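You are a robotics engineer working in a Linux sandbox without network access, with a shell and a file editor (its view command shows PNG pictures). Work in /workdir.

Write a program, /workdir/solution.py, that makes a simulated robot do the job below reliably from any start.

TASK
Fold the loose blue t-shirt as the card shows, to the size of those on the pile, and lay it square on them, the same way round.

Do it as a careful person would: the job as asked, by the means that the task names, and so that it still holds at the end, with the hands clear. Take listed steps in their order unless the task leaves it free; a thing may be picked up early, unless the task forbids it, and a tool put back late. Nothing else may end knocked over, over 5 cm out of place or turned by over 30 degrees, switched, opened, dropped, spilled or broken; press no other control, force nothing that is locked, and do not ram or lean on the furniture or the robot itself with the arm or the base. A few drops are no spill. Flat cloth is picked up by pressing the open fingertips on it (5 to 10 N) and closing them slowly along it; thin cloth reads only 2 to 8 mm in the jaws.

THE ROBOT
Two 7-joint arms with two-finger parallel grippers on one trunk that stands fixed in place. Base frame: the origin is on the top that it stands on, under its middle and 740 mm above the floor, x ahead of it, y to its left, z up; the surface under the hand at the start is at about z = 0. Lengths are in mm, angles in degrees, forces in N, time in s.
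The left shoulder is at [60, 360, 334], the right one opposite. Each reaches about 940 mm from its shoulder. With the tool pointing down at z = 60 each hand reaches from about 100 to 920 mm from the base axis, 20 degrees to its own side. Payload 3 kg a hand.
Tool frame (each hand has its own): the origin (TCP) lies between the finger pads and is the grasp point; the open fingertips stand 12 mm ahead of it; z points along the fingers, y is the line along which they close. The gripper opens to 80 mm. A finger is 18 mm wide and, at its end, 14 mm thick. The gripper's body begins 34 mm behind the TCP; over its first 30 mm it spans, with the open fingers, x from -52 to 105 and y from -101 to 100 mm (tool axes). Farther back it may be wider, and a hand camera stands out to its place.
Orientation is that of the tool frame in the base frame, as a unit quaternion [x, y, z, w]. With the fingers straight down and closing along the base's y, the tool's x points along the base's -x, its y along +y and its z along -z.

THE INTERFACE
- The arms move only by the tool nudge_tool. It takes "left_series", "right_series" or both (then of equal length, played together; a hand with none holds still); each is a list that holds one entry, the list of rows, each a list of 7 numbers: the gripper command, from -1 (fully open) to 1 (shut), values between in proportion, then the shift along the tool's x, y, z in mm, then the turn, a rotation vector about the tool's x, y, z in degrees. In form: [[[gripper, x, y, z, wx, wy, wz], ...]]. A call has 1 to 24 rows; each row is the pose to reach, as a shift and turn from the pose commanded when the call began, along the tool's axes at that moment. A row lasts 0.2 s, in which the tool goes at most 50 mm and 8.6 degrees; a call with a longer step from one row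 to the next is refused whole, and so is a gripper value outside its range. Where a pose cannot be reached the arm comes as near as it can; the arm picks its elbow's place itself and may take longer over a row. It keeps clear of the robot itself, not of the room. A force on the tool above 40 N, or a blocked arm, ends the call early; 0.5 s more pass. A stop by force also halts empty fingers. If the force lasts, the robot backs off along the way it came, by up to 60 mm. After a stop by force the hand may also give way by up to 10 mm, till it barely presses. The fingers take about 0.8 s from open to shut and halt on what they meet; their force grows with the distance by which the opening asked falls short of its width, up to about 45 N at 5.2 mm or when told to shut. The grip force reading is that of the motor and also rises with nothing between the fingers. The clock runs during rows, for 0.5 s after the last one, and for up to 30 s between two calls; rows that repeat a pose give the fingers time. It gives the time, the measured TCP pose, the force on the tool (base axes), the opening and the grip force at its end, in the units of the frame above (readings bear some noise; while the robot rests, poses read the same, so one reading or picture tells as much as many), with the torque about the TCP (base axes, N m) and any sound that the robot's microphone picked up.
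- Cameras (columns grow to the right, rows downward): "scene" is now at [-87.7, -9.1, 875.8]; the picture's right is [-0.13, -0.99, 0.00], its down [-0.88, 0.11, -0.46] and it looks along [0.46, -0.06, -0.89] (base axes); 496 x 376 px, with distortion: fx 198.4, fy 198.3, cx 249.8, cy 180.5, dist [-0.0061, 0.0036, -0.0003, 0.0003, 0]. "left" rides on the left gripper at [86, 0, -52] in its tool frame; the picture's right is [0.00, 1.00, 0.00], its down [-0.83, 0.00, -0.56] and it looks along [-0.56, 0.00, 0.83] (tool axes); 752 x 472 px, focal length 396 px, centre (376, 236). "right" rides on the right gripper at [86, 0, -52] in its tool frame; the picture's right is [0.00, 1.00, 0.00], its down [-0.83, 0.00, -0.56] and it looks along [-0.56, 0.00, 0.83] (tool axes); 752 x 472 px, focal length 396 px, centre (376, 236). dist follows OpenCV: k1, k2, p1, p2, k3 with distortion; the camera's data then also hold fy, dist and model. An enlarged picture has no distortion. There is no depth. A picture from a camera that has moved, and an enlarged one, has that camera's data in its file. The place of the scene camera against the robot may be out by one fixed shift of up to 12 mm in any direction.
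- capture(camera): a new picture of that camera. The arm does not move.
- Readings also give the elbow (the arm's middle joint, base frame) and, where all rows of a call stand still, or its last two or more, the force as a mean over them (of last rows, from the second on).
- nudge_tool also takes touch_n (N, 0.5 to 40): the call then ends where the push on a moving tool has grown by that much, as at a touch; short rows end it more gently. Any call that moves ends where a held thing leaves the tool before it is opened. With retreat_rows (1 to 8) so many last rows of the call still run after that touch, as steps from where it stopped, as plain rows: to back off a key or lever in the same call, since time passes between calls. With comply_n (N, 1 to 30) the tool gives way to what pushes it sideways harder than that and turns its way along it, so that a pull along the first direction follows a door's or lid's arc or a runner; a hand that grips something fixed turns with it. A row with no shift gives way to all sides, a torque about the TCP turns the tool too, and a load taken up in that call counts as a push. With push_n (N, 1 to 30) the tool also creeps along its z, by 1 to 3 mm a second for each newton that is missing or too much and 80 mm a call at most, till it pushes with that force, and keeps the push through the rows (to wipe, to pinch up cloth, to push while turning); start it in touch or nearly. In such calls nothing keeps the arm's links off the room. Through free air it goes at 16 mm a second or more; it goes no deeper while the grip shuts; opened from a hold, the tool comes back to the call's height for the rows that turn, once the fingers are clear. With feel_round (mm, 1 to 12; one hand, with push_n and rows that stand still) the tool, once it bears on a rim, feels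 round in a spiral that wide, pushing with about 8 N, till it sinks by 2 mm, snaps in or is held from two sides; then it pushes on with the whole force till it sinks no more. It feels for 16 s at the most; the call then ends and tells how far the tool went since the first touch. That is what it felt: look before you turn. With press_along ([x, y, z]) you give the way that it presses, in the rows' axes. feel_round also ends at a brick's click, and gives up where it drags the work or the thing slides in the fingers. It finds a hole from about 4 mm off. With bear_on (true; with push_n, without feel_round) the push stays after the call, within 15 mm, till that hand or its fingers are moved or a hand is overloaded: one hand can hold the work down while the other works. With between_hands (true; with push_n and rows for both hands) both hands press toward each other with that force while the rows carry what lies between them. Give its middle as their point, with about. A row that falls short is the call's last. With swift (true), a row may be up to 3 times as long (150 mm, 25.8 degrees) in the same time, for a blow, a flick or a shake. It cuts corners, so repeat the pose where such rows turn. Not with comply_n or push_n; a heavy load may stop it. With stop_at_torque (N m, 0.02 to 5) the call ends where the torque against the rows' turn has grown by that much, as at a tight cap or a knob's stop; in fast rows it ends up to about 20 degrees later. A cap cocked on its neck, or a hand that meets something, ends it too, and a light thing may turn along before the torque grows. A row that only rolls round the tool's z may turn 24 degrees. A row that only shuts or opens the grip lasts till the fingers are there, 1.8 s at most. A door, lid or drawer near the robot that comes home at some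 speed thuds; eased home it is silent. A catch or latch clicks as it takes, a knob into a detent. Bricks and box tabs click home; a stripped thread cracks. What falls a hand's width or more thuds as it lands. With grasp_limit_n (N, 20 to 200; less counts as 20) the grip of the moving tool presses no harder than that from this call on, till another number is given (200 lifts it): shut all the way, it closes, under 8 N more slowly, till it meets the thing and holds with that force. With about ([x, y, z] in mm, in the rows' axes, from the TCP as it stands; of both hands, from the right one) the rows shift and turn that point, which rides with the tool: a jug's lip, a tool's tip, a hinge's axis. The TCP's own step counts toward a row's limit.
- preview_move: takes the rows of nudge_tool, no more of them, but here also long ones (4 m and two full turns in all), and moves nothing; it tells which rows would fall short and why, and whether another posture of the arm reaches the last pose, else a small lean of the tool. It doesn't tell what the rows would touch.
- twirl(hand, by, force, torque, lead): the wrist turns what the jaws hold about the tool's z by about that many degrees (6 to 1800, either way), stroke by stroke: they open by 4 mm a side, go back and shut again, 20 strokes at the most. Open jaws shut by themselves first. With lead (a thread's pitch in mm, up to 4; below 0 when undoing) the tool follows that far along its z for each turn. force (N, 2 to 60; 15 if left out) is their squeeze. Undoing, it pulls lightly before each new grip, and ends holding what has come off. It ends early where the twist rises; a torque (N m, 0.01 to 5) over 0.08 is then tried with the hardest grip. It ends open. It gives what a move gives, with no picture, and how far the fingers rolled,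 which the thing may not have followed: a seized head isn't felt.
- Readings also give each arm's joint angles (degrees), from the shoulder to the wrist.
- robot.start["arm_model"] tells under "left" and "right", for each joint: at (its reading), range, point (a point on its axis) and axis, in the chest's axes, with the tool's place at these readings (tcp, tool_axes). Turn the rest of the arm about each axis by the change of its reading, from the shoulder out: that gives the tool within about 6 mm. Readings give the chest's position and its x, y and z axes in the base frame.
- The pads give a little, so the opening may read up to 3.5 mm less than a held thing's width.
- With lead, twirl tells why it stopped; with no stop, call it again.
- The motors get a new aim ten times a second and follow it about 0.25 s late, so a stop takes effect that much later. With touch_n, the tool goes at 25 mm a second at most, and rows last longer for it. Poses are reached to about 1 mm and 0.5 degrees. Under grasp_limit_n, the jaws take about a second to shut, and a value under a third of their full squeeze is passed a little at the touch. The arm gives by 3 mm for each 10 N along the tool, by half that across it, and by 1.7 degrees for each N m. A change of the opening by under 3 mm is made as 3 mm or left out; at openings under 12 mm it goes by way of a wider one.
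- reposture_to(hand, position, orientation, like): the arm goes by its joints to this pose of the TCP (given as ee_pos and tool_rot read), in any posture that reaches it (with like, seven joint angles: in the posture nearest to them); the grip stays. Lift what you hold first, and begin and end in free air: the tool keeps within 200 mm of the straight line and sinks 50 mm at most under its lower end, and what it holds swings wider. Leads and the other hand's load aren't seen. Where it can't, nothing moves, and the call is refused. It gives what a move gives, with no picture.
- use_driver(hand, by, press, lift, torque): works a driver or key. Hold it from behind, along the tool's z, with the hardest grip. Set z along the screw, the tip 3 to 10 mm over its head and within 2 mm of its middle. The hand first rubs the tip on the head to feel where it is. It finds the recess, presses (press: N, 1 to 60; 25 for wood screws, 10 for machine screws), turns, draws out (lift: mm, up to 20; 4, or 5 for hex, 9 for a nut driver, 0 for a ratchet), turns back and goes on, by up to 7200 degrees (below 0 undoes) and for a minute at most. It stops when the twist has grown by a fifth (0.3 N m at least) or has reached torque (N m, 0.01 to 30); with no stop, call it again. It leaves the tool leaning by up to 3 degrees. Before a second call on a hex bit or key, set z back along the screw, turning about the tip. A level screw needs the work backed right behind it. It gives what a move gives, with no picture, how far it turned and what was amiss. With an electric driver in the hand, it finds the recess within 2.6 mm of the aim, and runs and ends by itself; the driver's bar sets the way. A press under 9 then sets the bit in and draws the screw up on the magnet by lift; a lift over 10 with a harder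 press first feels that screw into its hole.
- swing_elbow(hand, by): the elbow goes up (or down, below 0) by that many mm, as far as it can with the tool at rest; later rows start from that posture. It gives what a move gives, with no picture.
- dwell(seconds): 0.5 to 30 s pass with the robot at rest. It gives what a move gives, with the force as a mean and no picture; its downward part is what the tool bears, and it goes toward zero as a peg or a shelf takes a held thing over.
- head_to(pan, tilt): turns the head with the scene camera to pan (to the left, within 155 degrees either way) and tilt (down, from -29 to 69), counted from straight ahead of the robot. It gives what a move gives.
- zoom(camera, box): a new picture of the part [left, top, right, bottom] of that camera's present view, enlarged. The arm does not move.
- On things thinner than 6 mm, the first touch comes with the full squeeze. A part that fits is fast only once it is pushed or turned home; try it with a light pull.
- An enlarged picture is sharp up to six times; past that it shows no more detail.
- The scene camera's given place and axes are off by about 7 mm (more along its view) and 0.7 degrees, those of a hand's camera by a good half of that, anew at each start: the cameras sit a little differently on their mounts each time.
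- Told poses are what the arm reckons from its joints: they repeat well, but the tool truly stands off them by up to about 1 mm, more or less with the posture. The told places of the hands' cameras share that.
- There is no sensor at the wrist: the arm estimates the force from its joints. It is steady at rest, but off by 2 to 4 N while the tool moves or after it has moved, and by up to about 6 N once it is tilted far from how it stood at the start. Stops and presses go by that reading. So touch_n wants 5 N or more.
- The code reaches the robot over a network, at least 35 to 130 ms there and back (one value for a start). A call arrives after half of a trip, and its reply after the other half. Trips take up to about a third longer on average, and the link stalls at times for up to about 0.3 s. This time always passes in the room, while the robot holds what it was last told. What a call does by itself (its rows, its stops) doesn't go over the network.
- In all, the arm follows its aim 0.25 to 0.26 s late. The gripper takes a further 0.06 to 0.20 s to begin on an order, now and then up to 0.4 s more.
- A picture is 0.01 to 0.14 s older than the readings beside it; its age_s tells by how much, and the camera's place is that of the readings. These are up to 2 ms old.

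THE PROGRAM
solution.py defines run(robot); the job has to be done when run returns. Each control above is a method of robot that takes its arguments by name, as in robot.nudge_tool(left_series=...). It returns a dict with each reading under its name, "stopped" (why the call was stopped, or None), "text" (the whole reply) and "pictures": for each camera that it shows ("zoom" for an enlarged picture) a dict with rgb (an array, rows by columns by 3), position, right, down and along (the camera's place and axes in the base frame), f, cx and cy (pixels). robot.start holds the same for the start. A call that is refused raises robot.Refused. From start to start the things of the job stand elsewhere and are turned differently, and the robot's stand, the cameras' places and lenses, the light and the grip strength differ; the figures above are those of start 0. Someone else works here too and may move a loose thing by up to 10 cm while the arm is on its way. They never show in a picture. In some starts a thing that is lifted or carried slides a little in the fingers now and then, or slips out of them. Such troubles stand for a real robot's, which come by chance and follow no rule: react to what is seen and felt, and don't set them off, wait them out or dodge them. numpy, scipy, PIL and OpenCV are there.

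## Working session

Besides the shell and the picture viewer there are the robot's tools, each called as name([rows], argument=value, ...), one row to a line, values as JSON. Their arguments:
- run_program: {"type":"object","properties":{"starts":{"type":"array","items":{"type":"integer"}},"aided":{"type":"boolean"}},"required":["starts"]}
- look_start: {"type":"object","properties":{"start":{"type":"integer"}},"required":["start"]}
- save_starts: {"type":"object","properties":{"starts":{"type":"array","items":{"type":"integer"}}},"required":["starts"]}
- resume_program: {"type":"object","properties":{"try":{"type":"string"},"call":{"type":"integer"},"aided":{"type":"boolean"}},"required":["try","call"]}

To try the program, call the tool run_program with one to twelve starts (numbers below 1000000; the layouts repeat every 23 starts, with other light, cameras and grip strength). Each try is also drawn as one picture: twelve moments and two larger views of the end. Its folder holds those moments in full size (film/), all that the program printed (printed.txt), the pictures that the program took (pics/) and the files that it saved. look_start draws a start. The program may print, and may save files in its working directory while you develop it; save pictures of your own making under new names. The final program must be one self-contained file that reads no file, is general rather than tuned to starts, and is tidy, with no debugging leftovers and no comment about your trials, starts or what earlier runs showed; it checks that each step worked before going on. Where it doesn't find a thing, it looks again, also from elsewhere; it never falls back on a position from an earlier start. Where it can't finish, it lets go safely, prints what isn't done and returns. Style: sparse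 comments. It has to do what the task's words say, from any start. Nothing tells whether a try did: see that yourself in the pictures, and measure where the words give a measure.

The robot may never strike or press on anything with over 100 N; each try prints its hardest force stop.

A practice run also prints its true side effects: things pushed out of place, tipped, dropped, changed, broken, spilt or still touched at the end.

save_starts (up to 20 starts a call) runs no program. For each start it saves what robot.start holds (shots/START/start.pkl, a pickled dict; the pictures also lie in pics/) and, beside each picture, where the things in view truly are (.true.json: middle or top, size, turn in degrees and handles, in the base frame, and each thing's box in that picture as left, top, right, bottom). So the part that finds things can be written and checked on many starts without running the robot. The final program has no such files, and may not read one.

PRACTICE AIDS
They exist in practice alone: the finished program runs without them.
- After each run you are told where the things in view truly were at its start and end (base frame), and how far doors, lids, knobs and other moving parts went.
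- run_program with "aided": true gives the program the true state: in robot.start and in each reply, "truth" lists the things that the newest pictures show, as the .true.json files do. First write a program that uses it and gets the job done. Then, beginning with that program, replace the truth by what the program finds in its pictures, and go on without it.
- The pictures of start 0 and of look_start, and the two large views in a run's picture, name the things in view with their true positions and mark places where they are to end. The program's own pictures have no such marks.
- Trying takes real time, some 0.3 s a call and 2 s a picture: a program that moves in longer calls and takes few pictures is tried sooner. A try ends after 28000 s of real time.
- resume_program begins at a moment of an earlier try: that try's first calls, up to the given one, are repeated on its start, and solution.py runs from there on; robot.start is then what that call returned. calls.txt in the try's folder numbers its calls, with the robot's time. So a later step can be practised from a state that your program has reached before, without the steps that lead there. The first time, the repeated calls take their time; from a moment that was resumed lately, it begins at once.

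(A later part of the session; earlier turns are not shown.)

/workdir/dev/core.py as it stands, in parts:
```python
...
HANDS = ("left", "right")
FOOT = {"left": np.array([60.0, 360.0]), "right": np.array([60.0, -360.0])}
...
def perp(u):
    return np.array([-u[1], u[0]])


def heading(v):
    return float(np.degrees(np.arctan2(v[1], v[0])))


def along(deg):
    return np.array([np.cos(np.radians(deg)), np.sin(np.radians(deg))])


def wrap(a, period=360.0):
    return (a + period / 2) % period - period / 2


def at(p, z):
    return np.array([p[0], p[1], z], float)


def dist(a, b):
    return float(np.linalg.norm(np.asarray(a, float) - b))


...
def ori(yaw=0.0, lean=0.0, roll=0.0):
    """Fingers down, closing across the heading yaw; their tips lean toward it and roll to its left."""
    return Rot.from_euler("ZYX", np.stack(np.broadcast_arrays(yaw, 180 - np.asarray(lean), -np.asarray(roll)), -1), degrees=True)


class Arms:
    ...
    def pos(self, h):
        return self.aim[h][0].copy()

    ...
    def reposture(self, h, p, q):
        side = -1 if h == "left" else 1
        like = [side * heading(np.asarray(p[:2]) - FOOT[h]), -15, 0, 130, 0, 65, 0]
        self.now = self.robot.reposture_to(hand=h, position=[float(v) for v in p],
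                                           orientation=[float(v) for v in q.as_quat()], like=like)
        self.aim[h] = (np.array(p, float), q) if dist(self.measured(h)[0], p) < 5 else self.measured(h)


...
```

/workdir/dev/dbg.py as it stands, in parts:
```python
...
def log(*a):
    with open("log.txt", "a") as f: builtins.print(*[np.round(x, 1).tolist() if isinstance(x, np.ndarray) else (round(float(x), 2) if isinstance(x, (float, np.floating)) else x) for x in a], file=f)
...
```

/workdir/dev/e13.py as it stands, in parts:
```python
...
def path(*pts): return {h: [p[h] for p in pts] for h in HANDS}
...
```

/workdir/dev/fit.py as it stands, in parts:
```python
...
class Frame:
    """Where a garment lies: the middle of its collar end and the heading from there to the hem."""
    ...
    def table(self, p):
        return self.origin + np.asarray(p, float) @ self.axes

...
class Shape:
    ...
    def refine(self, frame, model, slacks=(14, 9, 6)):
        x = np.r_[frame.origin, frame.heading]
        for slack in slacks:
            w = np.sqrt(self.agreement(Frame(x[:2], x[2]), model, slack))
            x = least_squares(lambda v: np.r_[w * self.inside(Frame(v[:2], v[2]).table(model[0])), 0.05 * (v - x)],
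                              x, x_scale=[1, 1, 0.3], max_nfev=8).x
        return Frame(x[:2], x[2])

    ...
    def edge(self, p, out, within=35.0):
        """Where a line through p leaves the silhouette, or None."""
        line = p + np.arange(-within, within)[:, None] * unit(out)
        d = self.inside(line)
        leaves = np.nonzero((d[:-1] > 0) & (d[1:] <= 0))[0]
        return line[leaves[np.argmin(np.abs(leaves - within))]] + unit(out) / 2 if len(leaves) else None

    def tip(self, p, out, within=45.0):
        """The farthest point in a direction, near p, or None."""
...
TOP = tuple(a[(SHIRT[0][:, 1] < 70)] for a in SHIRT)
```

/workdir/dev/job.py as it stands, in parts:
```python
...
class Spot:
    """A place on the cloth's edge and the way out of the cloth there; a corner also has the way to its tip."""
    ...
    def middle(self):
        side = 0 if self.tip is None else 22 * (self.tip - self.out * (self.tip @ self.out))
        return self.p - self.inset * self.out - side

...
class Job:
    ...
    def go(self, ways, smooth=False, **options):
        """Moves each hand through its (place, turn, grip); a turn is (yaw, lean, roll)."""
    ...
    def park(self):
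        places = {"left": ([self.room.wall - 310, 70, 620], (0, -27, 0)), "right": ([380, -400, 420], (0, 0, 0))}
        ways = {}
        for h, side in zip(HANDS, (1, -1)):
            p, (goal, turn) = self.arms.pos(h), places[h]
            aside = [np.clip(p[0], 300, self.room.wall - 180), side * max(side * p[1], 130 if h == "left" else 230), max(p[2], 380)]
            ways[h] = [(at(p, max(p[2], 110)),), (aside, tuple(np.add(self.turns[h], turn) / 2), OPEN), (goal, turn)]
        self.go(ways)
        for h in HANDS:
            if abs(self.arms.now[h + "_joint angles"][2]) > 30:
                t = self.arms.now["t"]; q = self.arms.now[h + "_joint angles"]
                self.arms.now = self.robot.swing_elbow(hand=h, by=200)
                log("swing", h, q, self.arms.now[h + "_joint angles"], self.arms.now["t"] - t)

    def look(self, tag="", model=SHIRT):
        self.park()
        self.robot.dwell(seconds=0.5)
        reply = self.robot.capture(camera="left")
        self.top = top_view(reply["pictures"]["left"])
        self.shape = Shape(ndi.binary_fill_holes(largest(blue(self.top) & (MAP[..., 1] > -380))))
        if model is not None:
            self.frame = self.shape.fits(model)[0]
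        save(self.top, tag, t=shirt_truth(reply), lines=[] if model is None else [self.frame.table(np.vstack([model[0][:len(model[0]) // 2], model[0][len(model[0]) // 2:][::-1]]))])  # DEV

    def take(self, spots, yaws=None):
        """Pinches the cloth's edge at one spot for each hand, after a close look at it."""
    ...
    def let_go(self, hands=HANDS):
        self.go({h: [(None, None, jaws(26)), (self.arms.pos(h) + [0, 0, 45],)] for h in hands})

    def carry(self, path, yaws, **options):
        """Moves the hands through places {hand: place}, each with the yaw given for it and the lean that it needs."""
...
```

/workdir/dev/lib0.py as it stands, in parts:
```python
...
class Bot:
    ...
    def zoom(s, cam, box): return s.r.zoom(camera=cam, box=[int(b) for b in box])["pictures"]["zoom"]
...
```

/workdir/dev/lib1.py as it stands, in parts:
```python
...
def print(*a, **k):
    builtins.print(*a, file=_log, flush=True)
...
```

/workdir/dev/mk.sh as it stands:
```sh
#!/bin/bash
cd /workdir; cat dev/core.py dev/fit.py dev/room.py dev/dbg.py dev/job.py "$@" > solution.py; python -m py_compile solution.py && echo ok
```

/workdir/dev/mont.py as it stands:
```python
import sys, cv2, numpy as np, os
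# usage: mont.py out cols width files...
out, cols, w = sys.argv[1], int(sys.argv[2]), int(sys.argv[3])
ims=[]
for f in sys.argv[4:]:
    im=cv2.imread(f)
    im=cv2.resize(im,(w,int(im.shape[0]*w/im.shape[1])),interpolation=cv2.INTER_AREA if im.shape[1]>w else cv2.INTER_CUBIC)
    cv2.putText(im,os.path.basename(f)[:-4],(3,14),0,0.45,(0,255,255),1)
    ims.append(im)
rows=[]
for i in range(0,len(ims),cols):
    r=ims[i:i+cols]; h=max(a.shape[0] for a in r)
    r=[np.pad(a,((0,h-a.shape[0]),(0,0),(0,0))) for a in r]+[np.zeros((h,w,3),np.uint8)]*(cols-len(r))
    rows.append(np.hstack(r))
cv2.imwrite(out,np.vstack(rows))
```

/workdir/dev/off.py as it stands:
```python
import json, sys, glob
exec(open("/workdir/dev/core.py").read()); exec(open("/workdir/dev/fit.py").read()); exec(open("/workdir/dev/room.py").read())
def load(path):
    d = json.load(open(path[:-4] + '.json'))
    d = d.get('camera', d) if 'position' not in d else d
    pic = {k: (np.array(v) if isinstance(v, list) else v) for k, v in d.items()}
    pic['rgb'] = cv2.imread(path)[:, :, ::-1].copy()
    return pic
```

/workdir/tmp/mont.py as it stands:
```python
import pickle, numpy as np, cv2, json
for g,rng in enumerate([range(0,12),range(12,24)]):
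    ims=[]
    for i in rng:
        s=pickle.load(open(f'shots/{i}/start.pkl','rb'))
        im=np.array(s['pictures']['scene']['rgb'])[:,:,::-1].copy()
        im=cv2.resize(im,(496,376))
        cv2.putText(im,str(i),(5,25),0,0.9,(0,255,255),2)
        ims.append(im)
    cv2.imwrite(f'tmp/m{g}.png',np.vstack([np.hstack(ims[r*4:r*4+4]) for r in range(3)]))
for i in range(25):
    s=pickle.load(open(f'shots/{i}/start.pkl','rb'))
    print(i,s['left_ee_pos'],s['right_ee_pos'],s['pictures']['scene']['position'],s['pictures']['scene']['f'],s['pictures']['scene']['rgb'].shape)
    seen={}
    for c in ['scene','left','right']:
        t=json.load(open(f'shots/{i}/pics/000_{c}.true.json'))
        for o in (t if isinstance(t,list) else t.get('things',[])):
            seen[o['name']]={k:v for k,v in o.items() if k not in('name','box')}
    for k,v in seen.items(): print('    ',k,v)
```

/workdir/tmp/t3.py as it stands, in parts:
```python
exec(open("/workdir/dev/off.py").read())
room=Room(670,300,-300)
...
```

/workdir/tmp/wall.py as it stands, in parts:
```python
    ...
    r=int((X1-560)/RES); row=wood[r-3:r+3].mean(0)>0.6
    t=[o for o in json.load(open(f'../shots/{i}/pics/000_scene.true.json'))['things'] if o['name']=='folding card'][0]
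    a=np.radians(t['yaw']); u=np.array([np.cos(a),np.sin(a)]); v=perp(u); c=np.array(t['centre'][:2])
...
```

View /workdir/runs/021_start1/film.png

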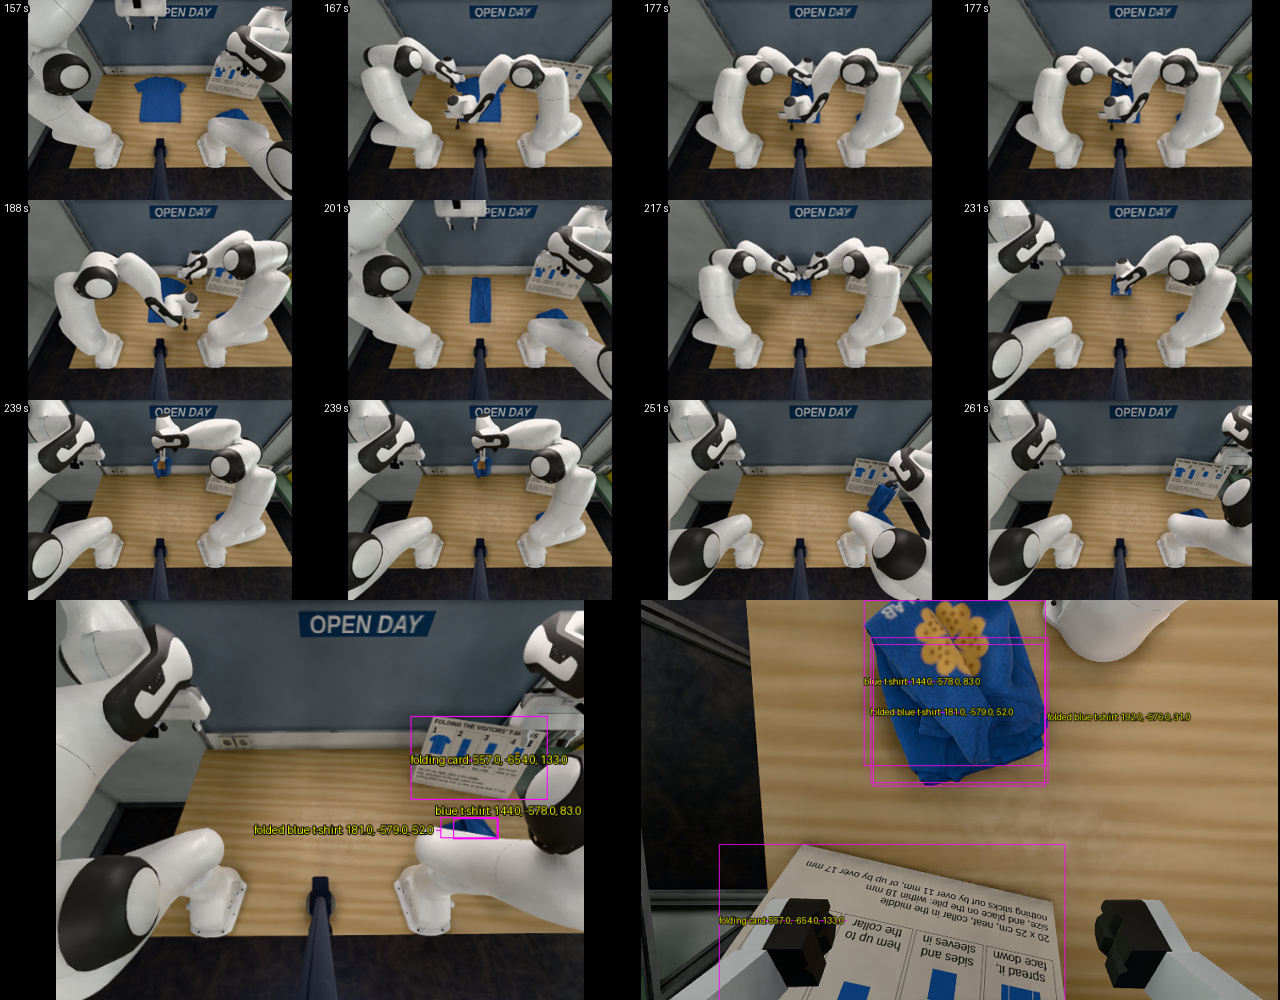

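View /workdir/tmp/m.png

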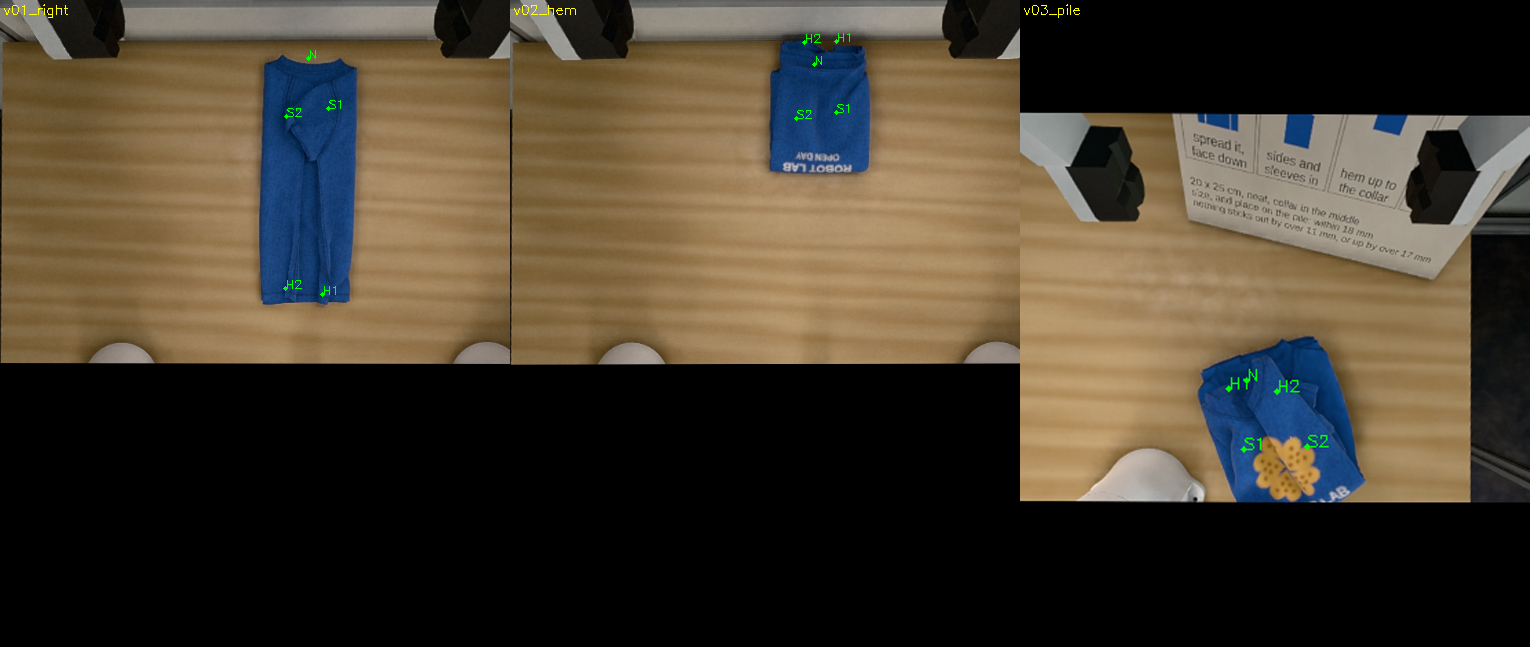

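```bash
cd /workdir; P=runs/021_start1/pics; python dev/mont.py tmp/m.png 2 752 $P/136_right.png $P/142_left.png $P/140_scene.png $P/150_right.png; grep -n "" runs/021_start1/calls.txt | tail -34 | tr '\n' ';'
```

```text
84:84 195.7 s nudge_tool;85:85 197.3 s nudge_tool;86:86 201.1 s nudge_tool;87:87 202.2 s dwell;88:88 202.3 s capture;89:89 206.1 s nudge_tool;90:90 206.2 s capture;91:91 206.4 s capture;92:92 208.3 s nudge_tool;93:93 211.0 s nudge_tool;94:94 216.6 s nudge_tool;95:95 217.6 s nudge_tool;96:96 218.9 s nudge_tool;97:97 222.3 s nudge_tool;98:98 223.2 s swing_elbow;99:99 224.3 s dwell;100:100 224.4 s capture;101:101 226.8 s nudge_tool;102:102 231.0 s nudge_tool;103:103 231.1 s capture;104:104 232.1 s nudge_tool;105:105 235.3 s nudge_tool;106:106 238.5 s nudge_tool;107:107 238.6 s capture;108:108 241.7 s nudge_tool;109:109 241.8 s capture;110:110 244.8 s nudge_tool;111:111 250.2 s nudge_tool;112:112 251.0 s nudge_tool;113:113 251.1 s capture;114:114 255.5 s nudge_tool;115:115 257.1 s nudge_tool;116:116 261.1 s nudge_tool;117:117 261.1 s capture;
```

View /workdir/tmp/m.png

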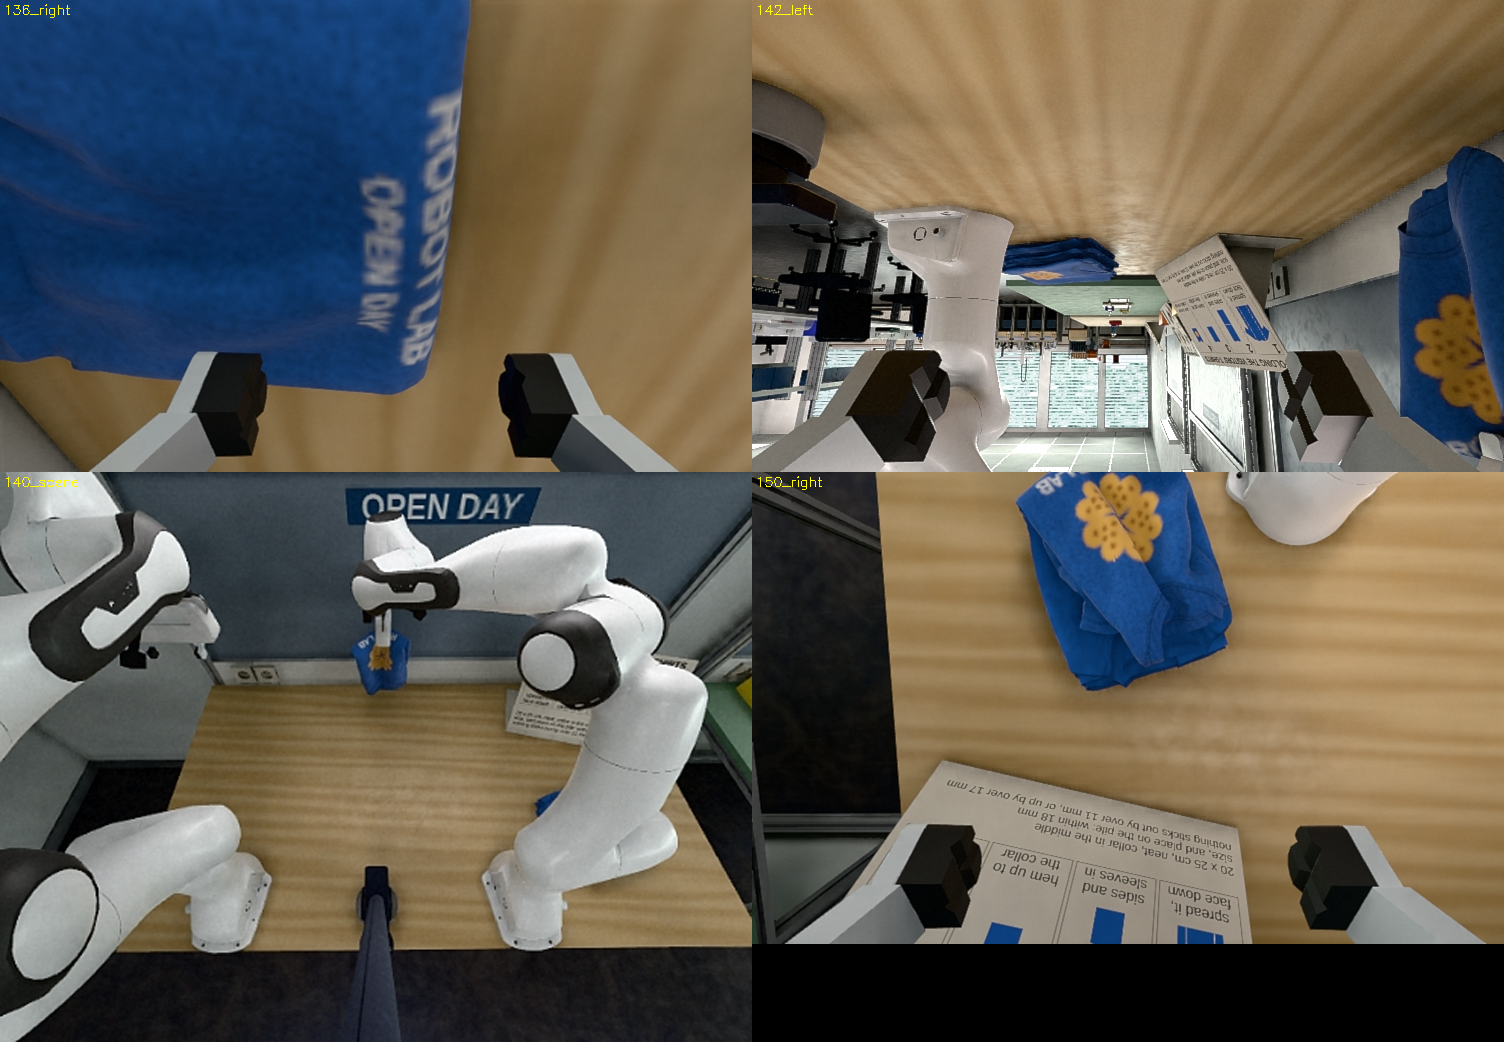

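```bash
cd /workdir; sed -n 2,7p runs/021_start1/trace.txt | cut -c1-330; cat > tmp/t4.py <<'E'
exec(open("/workdir/dev/off.py").read())
import json,glob
ims=[]
for k in range(23):
    th={}
    for f in glob.glob(f"shots/{k}/pics/*.true.json"):
        for t in json.load(open(f))["things"]:
            key=t["name"]
            if key not in th or t["centre"][2]>th[key]["centre"][2]: th[key]=t
    im=np.full((300,330,3),255,np.uint8)
    P=lambda p:np.round(np.stack([(150-p[...,1])/3.3,(800-p[...,0])/3.3],-1)).astype(np.int32)
    for n,c in (("folding card",(0,0,255)),("folded blue t-shirt",(255,0,0))):
        if n not in th: continue
        t=th[n]; e=along(t["yaw"]); s=np.array(t["size"][:2])/2
        q=np.array([t["centre"][:2]+a*s[0]*e+b*s[1]*perp(e) for a,b in((1,1),(1,-1),(-1,-1),(-1,1))])
        cv2.polylines(im,[P(q)],True,c,1)
    cv2.circle(im,tuple(P(FOOT["right"]).tolist()),int(100/3.3),(0,0,0),1); cv2.circle(im,tuple(P(np.zeros(2)).tolist()),15,(0,0,0),1)
    t=th.get("folded blue t-shirt")
    cv2.putText(im,f"{k} z{t['foot_top_z'][1] if t else ''}",(3,14),0,0.5,(0,0,0),1); cv2.rectangle(im,(0,0),(329,299),(150,150,150),1)
    if t: print(k,t["centre"],t["yaw"],th["folding card"]["centre"],th["folding card"]["yaw"])
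    ims.append(im)
ims.append(ims[0]*0)
cv2.imwrite("tmp/m.png",cv2.resize(np.vstack([np.hstack(ims[i:i+6]) for i in range(0,24,6)]),None,fx=.8,fy=.8,interpolation=cv2.INTER_AREA))
im=cv2.imread("runs/021_start1/pics/132_left.png"); cv2.imwrite("tmp/z.png",cv2.resize(im[180:400,330:560],None,fx=3,fy=3,interpolation=cv2.INTER_CUBIC))
E
python tmp/t4.py
```

```text
206.1 w104 n15 {} l [207.7, 65.8, 100.7] e[-0.6, -0.4, 0.7] q[27, -5, 40, 168, 11, 16, -35] w39.9 g0.2 F[0.2, -1.1, 0.0] | r [212.2, -84.1, 103.1] e[0.2, 1.8, 3.1] q[36, -7, 28, 168, 2, 24, -27] w39.9 g0.2 F[2.0, -0.9, -0.6]
208.3 w109 n2 {} l [219.8, 65.5, 37.5] e[-0.0, -0.5, 0.4] q[28, 14, 26, 163, -19, 7, -20] w39.9 g0.2 F[2.3, -0.9, -1.4] | r [225.2, -84.9, 40.5] e[-0.3, 1.3, 2.5] q[32, 11, 22, 163, -14, 15, -21] w39.9 g0.1 F[0.4, -1.0, -1.8]
211.0 w123 n6 {} l [219.9, 64.9, 17.4] e[0.1, -1.1, 2.3] q[36, 19, 16, 162, -24, 3, -16] w3.8 g22.8 F[0.0, -0.4, 5.3] | r [225.3, -84.8, 18.6] e[-0.2, 1.4, 2.6] q[37, 17, 16, 162, -20, 11, -16] w3.4 g22.4 F[4.0, -1.2, 1.8]
216.6 w156 n24 {} l [658.0, 56.7, 68.5] e[-0.2, 0.2, 0.4] q[9, 40, 17, 113, -10, 9, -17] w3.4 g23.1 F[-1.1, -0.6, -1.1] | r [656.4, -95.9, 68.2] e[-0.6, -0.4, 0.5] q[11, 37, 12, 113, -5, 17, -19] w3.4 g22.8 F[1.7, -1.2, -1.0]
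217.6 w162 n2 {} l [665.2, 56.6, 45.8] e[0.2, 0.3, 0.8] q[1, 48, 23, 115, -12, -12, -22] w3.4 g23.4 F[-2.7, 1.6, -1.4] | r [663.0, -96.4, 45.8] e[-0.7, -0.7, 0.8] q[6, 42, 16, 116, -4, 2, -23] w3.4 g22.8 F[0.9, 0.6, -1.0]
218.9 w170 n2 {} l [664.8, 56.0, 90.2] e[-0.2, -0.3, 0.2] q[-2, 42, 26, 118, -12, -8, -21] w25.5 g0.0 F[-0.4, -1.0, -0.6] | r [663.0, -95.3, 90.0] e[-0.7, 0.4, -0.0] q[5, 36, 18, 118, -3, 6, -23] w26.2 g0.1 F[1.2, 0.3, 0.1]
0 [20.0, -588.0, 10.0] -93.0 [467.0, -567.0, 133.0] -100.0
1 [181.0, -579.0, 52.0] -71.0 [557.0, -654.0, 133.0] -104.0
2 [196.0, -602.0, 52.0] -115.0 [561.0, -699.0, 133.0] -85.0
4 [178.0, -621.0, 52.0] -86.0 [510.0, -578.0, 133.0] -101.0
5 [164.0, -570.0, 52.0] -72.0 [504.0, -673.0, 133.0] -81.0
6 [186.0, -565.0, 52.0] -97.0 [481.0, -546.0, 133.0] -95.0
7 [102.0, -571.0, 52.0] -76.0 [458.0, -596.0, 133.0] -72.0
8 [156.0, -581.0, 52.0] -111.0 [576.0, -477.0, 133.0] -101.0
10 [262.0, -539.0, 52.0] -75.0 [598.0, -687.0, 133.0] -92.0
11 [121.0, -580.0, 52.0] -103.0 [478.0, -441.0, 133.0] -94.0
12 [52.0, -650.0, 52.0] -109.0 [428.0, -698.0, 133.0] -110.0
14 [185.0, -584.0, 52.0] -77.0 [530.0, -482.0, 133.0] -78.0
15 [104.0, -620.0, 52.0] -81.0 [440.0, -700.0, 133.0] -107.0
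16 [110.0, -585.0, 52.0] -88.0 [513.0, -591.0, 133.0] -95.0
17 [145.0, -617.0, 52.0] -97.0 [566.0, -611.0, 133.0] -79.0
18 [63.0, -584.0, 52.0] -86.0 [524.0, -536.0, 133.0] -99.0
19 [155.0, -707.0, 52.0] -71.0 [572.0, -538.0, 133.0] -95.0
20 [167.0, -591.0, 52.0] -93.0 [499.0, -607.0, 133.0] -106.0
21 [159.0, -588.0, 52.0] -108.0 [569.0, -498.0, 133.0] -81.0
22 [258.0, -662.0, 52.0] -81.0 [612.0, -715.0, 133.0] -91.0
```

View /workdir/tmp/m.png

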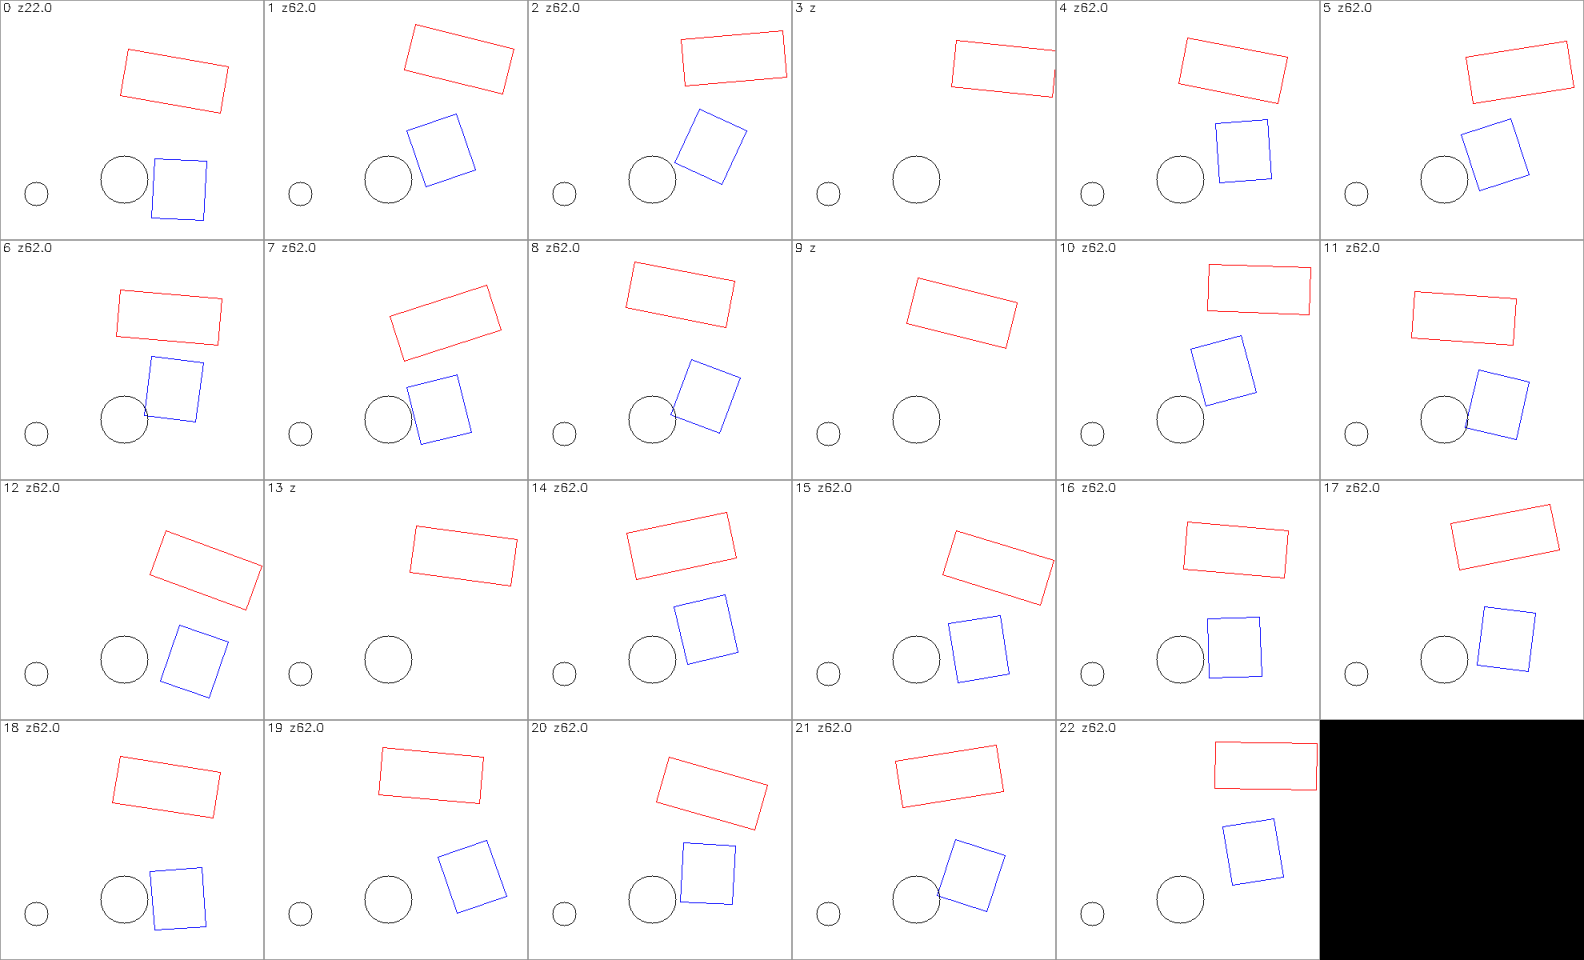

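View /workdir/tmp/z.png

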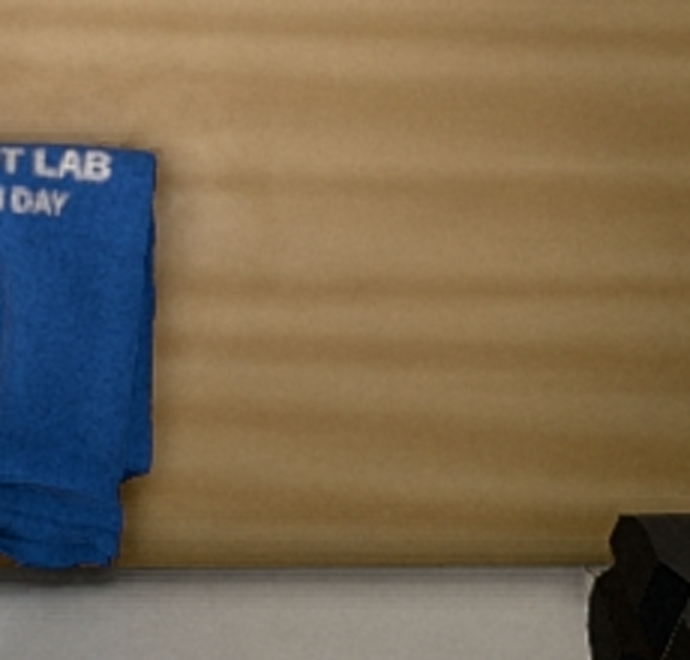

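```bash
cd /workdir
cat > dev/f1.py <<'E'
def gfold(p, goal, z1, slope=0.8):
    d = dist(p, goal); top = 16 + slope * d / 2
    return [at(p + (goal - p) * 0.25, 16 + slope * d / 4), at((p + goal) / 2, top), at(p + (goal - p) * 0.75, (top + z1) / 2), at(goal, z1)]
def side_fold(j, f, h, marks, W, z1):
    a = j.arms; other = HANDS[1 - HANDS.index(h)]
    sg = np.sign(f.side[1]) * (1 if h == "left" else -1); m = np.array([sg, 1])
    sp = {h: Spot(marks[sg][0], f.side * sg, ([0.95, 0.1] * m) @ f.axes, inset=14), other: Spot(marks[sg][1], f.side * sg, m @ f.axes, inset=10)}
    goal = {}
    for k, s in sp.items():
        v, u = f.own(s.middle()); goal[k] = f.table([2 * W * sg - v, u])
    j.take(sp, {k: {wrap(f.heading + 180): 0} for k in sp})
    P = {k: gfold(a.pos(k)[:2], goal[k] + sp[k].slip, z1) for k in sp}
    j.carry([{k: P[k][i] for k in sp} for i in range(4)], [{k: j.turns[k][0] for k in sp}] * 4, step=30)
    j.let_go()
def hem_fold(j, f, L, short):
    a = j.arms; sp = {}
    for h in HANDS:
        sg = np.sign(f.side[1]) * (1 if h == "left" else -1)
        sp[h] = Spot(j.shape.edge(f.table([sg * 80, L]), f.down), f.down, inset=12, opening=38, thick=6)
    goal = {h: f.table([f.own(s.middle())[0], short]) for h, s in sp.items()}
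    y0 = {h: wrap(f.heading + 180 + d) for h, d in zip(HANDS, (-90, 90))}
    j.take(sp, {h: {y0[h]: 0} for h in HANDS})
    P = {k: gfold(a.pos(k)[:2], goal[k] + sp[k].slip, 32) for k in sp}
    tw = {"left": 45, "right": -45}
    j.carry([{k: P[k][i] for k in sp} for i in range(4)], [{k: y0[k] + tw[k] * t for k in sp} for t in (0, 0, 0.5, 1)], step=30)
    j.let_go()
def box(j, f, tag):
    own = f.own(j.shape.points); lo, hi = np.percentile(own, [0.3, 99.7], axis=0); log(tag, lo, hi, hi - lo); return lo, hi
E
cat > dev/e17.py <<'E'
def run(robot):
    j = Job(robot); j.turns["left"] = (0, -27, 0); j.look("B")
    f = j.shape.refine(j.frame, TOP)
    marks = {sg: (j.shape.tip(f.table([sg * 260, 112]), np.array([sg * 0.95, 0.1]) @ f.axes, 60), j.shape.tip(f.table([sg * 170, 470]), np.array([sg, 1]) @ f.axes, 60)) for sg in (1, -1)}
    hem = (marks[1][1] + marks[-1][1]) / 2
    f = Frame(f.origin, heading(hem - f.origin)); L = dist(hem, f.origin)
    side_fold(j, f, "left", marks, 112, 22); j.look("left", None); box(j, f, "left")
    side_fold(j, f, "right", marks, 112, 28); j.look("right", None); lo, hi = box(j, f, "strip")
    f = Frame(f.table([(lo[0] + hi[0]) / 2, lo[1]]), f.heading); L = hi[1] - lo[1]
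    hem_fold(j, f, L, 45); j.look("hem", None); box(j, f, "package"); log(f.origin, f.heading)
E
python - <<'E'
s=open('/workdir/dev/job.py').read()
a=s.index("                t = self.arms.now"); b=s.index("    def look(")
s=s[:a]+'''                self.arms.reposture(h, places[h][0], ori(*places[h][1]))

'''+s[b:]
s=s.replace("[2]) > 30:","[2]) > 45:")
open('/workdir/dev/job.py','w').write(s)
E
dev/mk.sh dev/f1.py dev/e17.py
```

```text
ok
```

resume_program(try="019_start1", call=65, aided=true)

```text
start 1: the program ran to its end; ended at 219 s after 33 calls; force stops 0; side effects: none; picture: runs/022_start1/film.png
truly, at the start (base frame, mm): blue t-shirt middle [180.0, -105.0, 26.0], its own corners (two of the hem, then the upper outer ends) [[121.0, -112.0, 6.0], [159.0, -74.0, 2.0], [181.0, -140.0, 1.0], [219.0, 36.0, 7.0]], the middle of its top edge [229.0, -79.0, 2.0], 20% lying open; folding card middle [557.0, -654.0, 133.0], turned -104.0 degrees; folded blue t-shirt middle [181.0, -579.0, 52.0], turned -71.0 degrees
truly, at the end (base frame, mm): blue t-shirt middle [558.0, -14.0, 12.0], its own corners (two of the hem, then the upper outer ends) [[682.0, -57.0, 6.0], [671.0, 26.0, 8.0], [592.0, -39.0, 15.0], [580.0, 13.0, 19.0]], the middle of its top edge [682.0, -14.0, 2.0], 28% lying open
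```

```bash
cd /workdir; R=runs/022_start1; cat $R/log.txt; tail -3 $R/calls.txt; python dev/mont.py tmp/m.png 3 510 $R/v0[2-4]*.png
```

```text
   truth [[211, -157, 7], [229, 161, 9], [605, 246, 6], [583, -254, 10], [690, -14, 2]] open 0.96 top 27.0
  take left [585.6, 234.7] [-1.3, 0.0, 0.0] 56.0
  take right [223.6, 143.5] [-1.3, 0.0, 0.0] 56.0
  fine left [5.5, 1.9]
  fine right [14.0, 12.0]
  pinch 173.0 {'left': ([591.2, 237.2, 14.1], 4.6, 3.3), 'right': ([240.0, 155.8, 14.7], 3.8, 8.2)}
   truth [[202, -154, 4], [224, 56, 19], [595, -56, 15], [570, -253, 10], [686, -15, 2]] open 0.74 top 27.0
left [-111.1, 17.0] [229.2, 495.7] [340.4, 478.6]
  take right [575.3, -249.0] [-1.3, 0.0, 0.0] 46.98
  take left [215.9, -162.1] [-1.3, 0.0, 0.0] 56.0
  fine right [-9.6, 11.8]
  fine left [-4.0, 16.0]
  pinch 191.1 {'right': ([567.5, -237.9, 15.2], 3.4, 3.7), 'left': ([213.0, -146.3, 14.2], 3.4, 3.7)}
   truth [[207, -58, 17], [220, 40, 19], [591, -38, 16], [572, 0, 28], [683, -16, 2]] open 0.54 top 29.0
strip [-103.0, 18.9] [101.1, 496.9] [204.1, 478.0]
  take left [208.6, 71.9] [-91.3, 0.0, 0.0] 15.41
  take right [207.1, -88.1] [88.7, -6.0, 0.0] 19.89
  fine left [10.5, -0.2]
  fine right [10.5, -0.2]
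  pinch 207.7 {'left': ([220.3, 71.3, 16.7], 3.0, 7.9), 'right': ([221.0, -88.1, 17.6], 3.4, 8.7)}
   truth [[682, -57, 6], [671, 26, 8], [592, -39, 15], [580, 13, 19], [682, -14, 2]] open 0.28 top 42.0
package [-102.6, -1.9] [109.9, 234.2] [212.5, 236.1]
[675.3, -18.5] 178.73
96 218.1 s nudge_tool
97 219.2 s dwell
98 219.3 s capture
```

View /workdir/tmp/m.png

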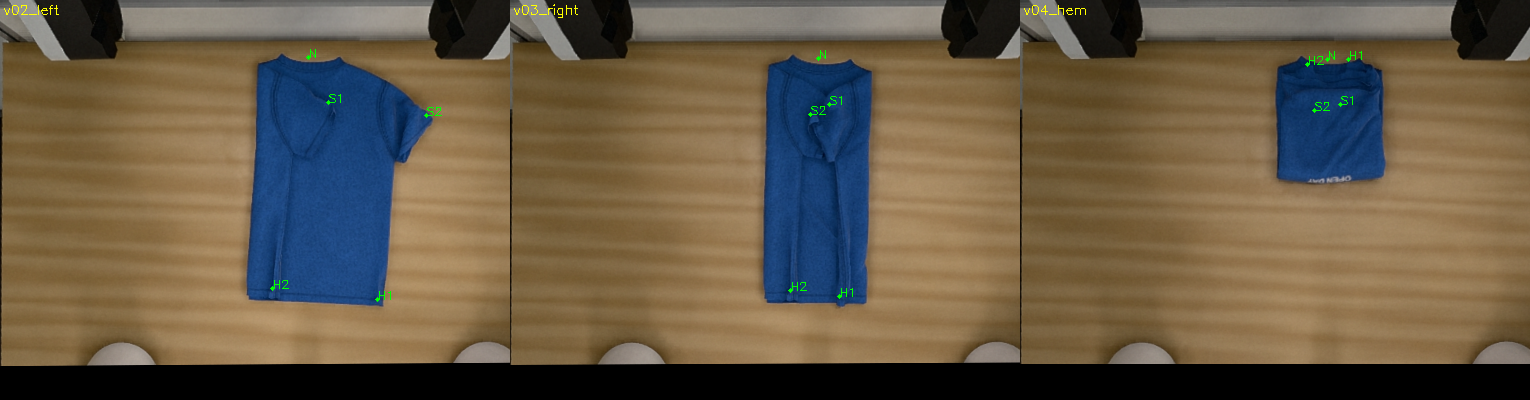

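```bash
cd /workdir; cat > dev/e18.py <<'E'
def peek(j, tag):
    r = j.robot.zoom(camera="scene", box=[150, 90, 330, 260]); cv2.imwrite(f"z_{tag}.png", r["pictures"]["zoom"]["rgb"][:, :, ::-1])
def run(robot):
    j = Job(robot); a = j.arms; j.turns["left"] = (0, -27, 0); j.look("a", None)
    f = Frame((675.3, -18.5), 178.73); lo, hi = box(j, f, "package")
    s = Spot(j.shape.edge(f.table([(lo[0] + hi[0]) / 2, hi[1]]), f.down), f.down, inset=14, opening=48, thick=10)
    j.go({"left": ([500, 480, 500], (0, 0, 0))})
    j.take({"right": s}, {"right": {89: 0}})
    p = a.pos("right")[:2]; H = 140; R = 130
    way = [(at(p + [20, 0], 60), (90, 0, 0)), (at(p + [30, 0], H),)]
    c = p + [10, R]
    for t in range(0, 91, 15): way.append((at(c + R * along(-90 - t), H), (90 - t, 0, 0)))
    e = c + [-R, 0]
    way.append((at(e + [0, 60], H),))
    j.go({"right": way}, step=25); peek(j, "half")
    j.go({"right": [(at(e + [0, 160], 28),)]}, step=25)
    j.let_go(["right"]); j.look("turned", None)
    f = Frame((e[0], e[1] - 60), 90); lo, hi = box(j, f, "package")
    s = Spot(j.shape.edge(f.table([(lo[0] + hi[0]) / 2, hi[1]]), f.down), f.down, inset=14, opening=48, thick=10)
    j.go({"left": ([500, 480, 500], (0, 0, 0))})
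    j.take({"right": s}, {"right": {0: 0}})
    p = a.pos("right")[:2]
    j.go({"right": [(at(p + [0, -20], 70), (0, 0, 0)), (at(p + [0, -150], 240),), (at(p + [0, -150], 290),), ([450, 100, 290], (90, 0, 0))]}, smooth=True, step=25); peek(j, "full")
    j.go({"right": [([450, 200, 290], (0, 0, 0)), ([450, 200, 250],), ([450, 100, 170],), ([450, -100, 130],), ([450, -200, 28],)]}, smooth=True, step=25)
    j.let_go(["right"]); j.look("hung", None)
E
dev/mk.sh dev/f1.py dev/e18.py
```

```text
ok
```

resume_program(try="022_start1", call=98, aided=true)

```text
start 1: the program ran to its end; ended at 285 s after 29 calls; force stops 0; side effects: none; picture: runs/023_start1/film.png
truly, at the start (base frame, mm): blue t-shirt middle [180.0, -105.0, 26.0], its own corners (two of the hem, then the upper outer ends) [[121.0, -112.0, 6.0], [159.0, -74.0, 2.0], [181.0, -140.0, 1.0], [219.0, 36.0, 7.0]], the middle of its top edge [229.0, -79.0, 2.0], 20% lying open; folding card middle [557.0, -654.0, 133.0], turned -104.0 degrees; folded blue t-shirt middle [181.0, -579.0, 52.0], turned -71.0 degrees
truly, at the end (base frame, mm): blue t-shirt middle [455.0, -89.0, 19.0], its own corners (two of the hem, then the upper outer ends) [[407.0, -37.0, 2.0], [571.0, -17.0, 2.0], [441.0, -12.0, 11.0], [487.0, -31.0, 4.0]], the middle of its top edge [487.0, 9.0, 2.0], 26% lying open
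```

```bash
cd /workdir; R=runs/023_start1; cat $R/log.txt; python dev/mont.py tmp/m.png 2 620 $R/z_half.png $R/v02*.png $R/z_full.png $R/v03*.png
```

```text
   truth [[682, -57, 6], [671, 26, 8], [592, -39, 15], [580, 13, 19], [682, -14, 2]] open 0.28 top 42.0
package [-102.9, -1.8] [109.7, 234.4] [212.7, 236.2]
  take right [459.4, -17.1] [89.0, 0.0, 0.0] 56.0
  fine right [5.5, -0.1]
  pinch 233.5 {'right': ([465.9, -17.8, 18.9], 3.4, 6.2)}
   truth [[318, 43, 6], [414, 56, 6], [342, 126, 15], [392, 146, 22], [376, 38, 2]] open 0.28 top 39.0
package [-119.1, -26.8] [98.9, 227.2] [218.0, 254.0]
  take right [355.0, 268.5] [0.0, 0.0, 0.0] 56.0
  fine right [0.0, -1.5]
  pinch 261.5 {'right': ([355.7, 267.9, 18.9], 3.4, 5.5)}
   truth [[407, -37, 2], [571, -17, 2], [441, -12, 11], [487, -31, 4], [487, 9, 2]] open 0.26 top 71.0
```

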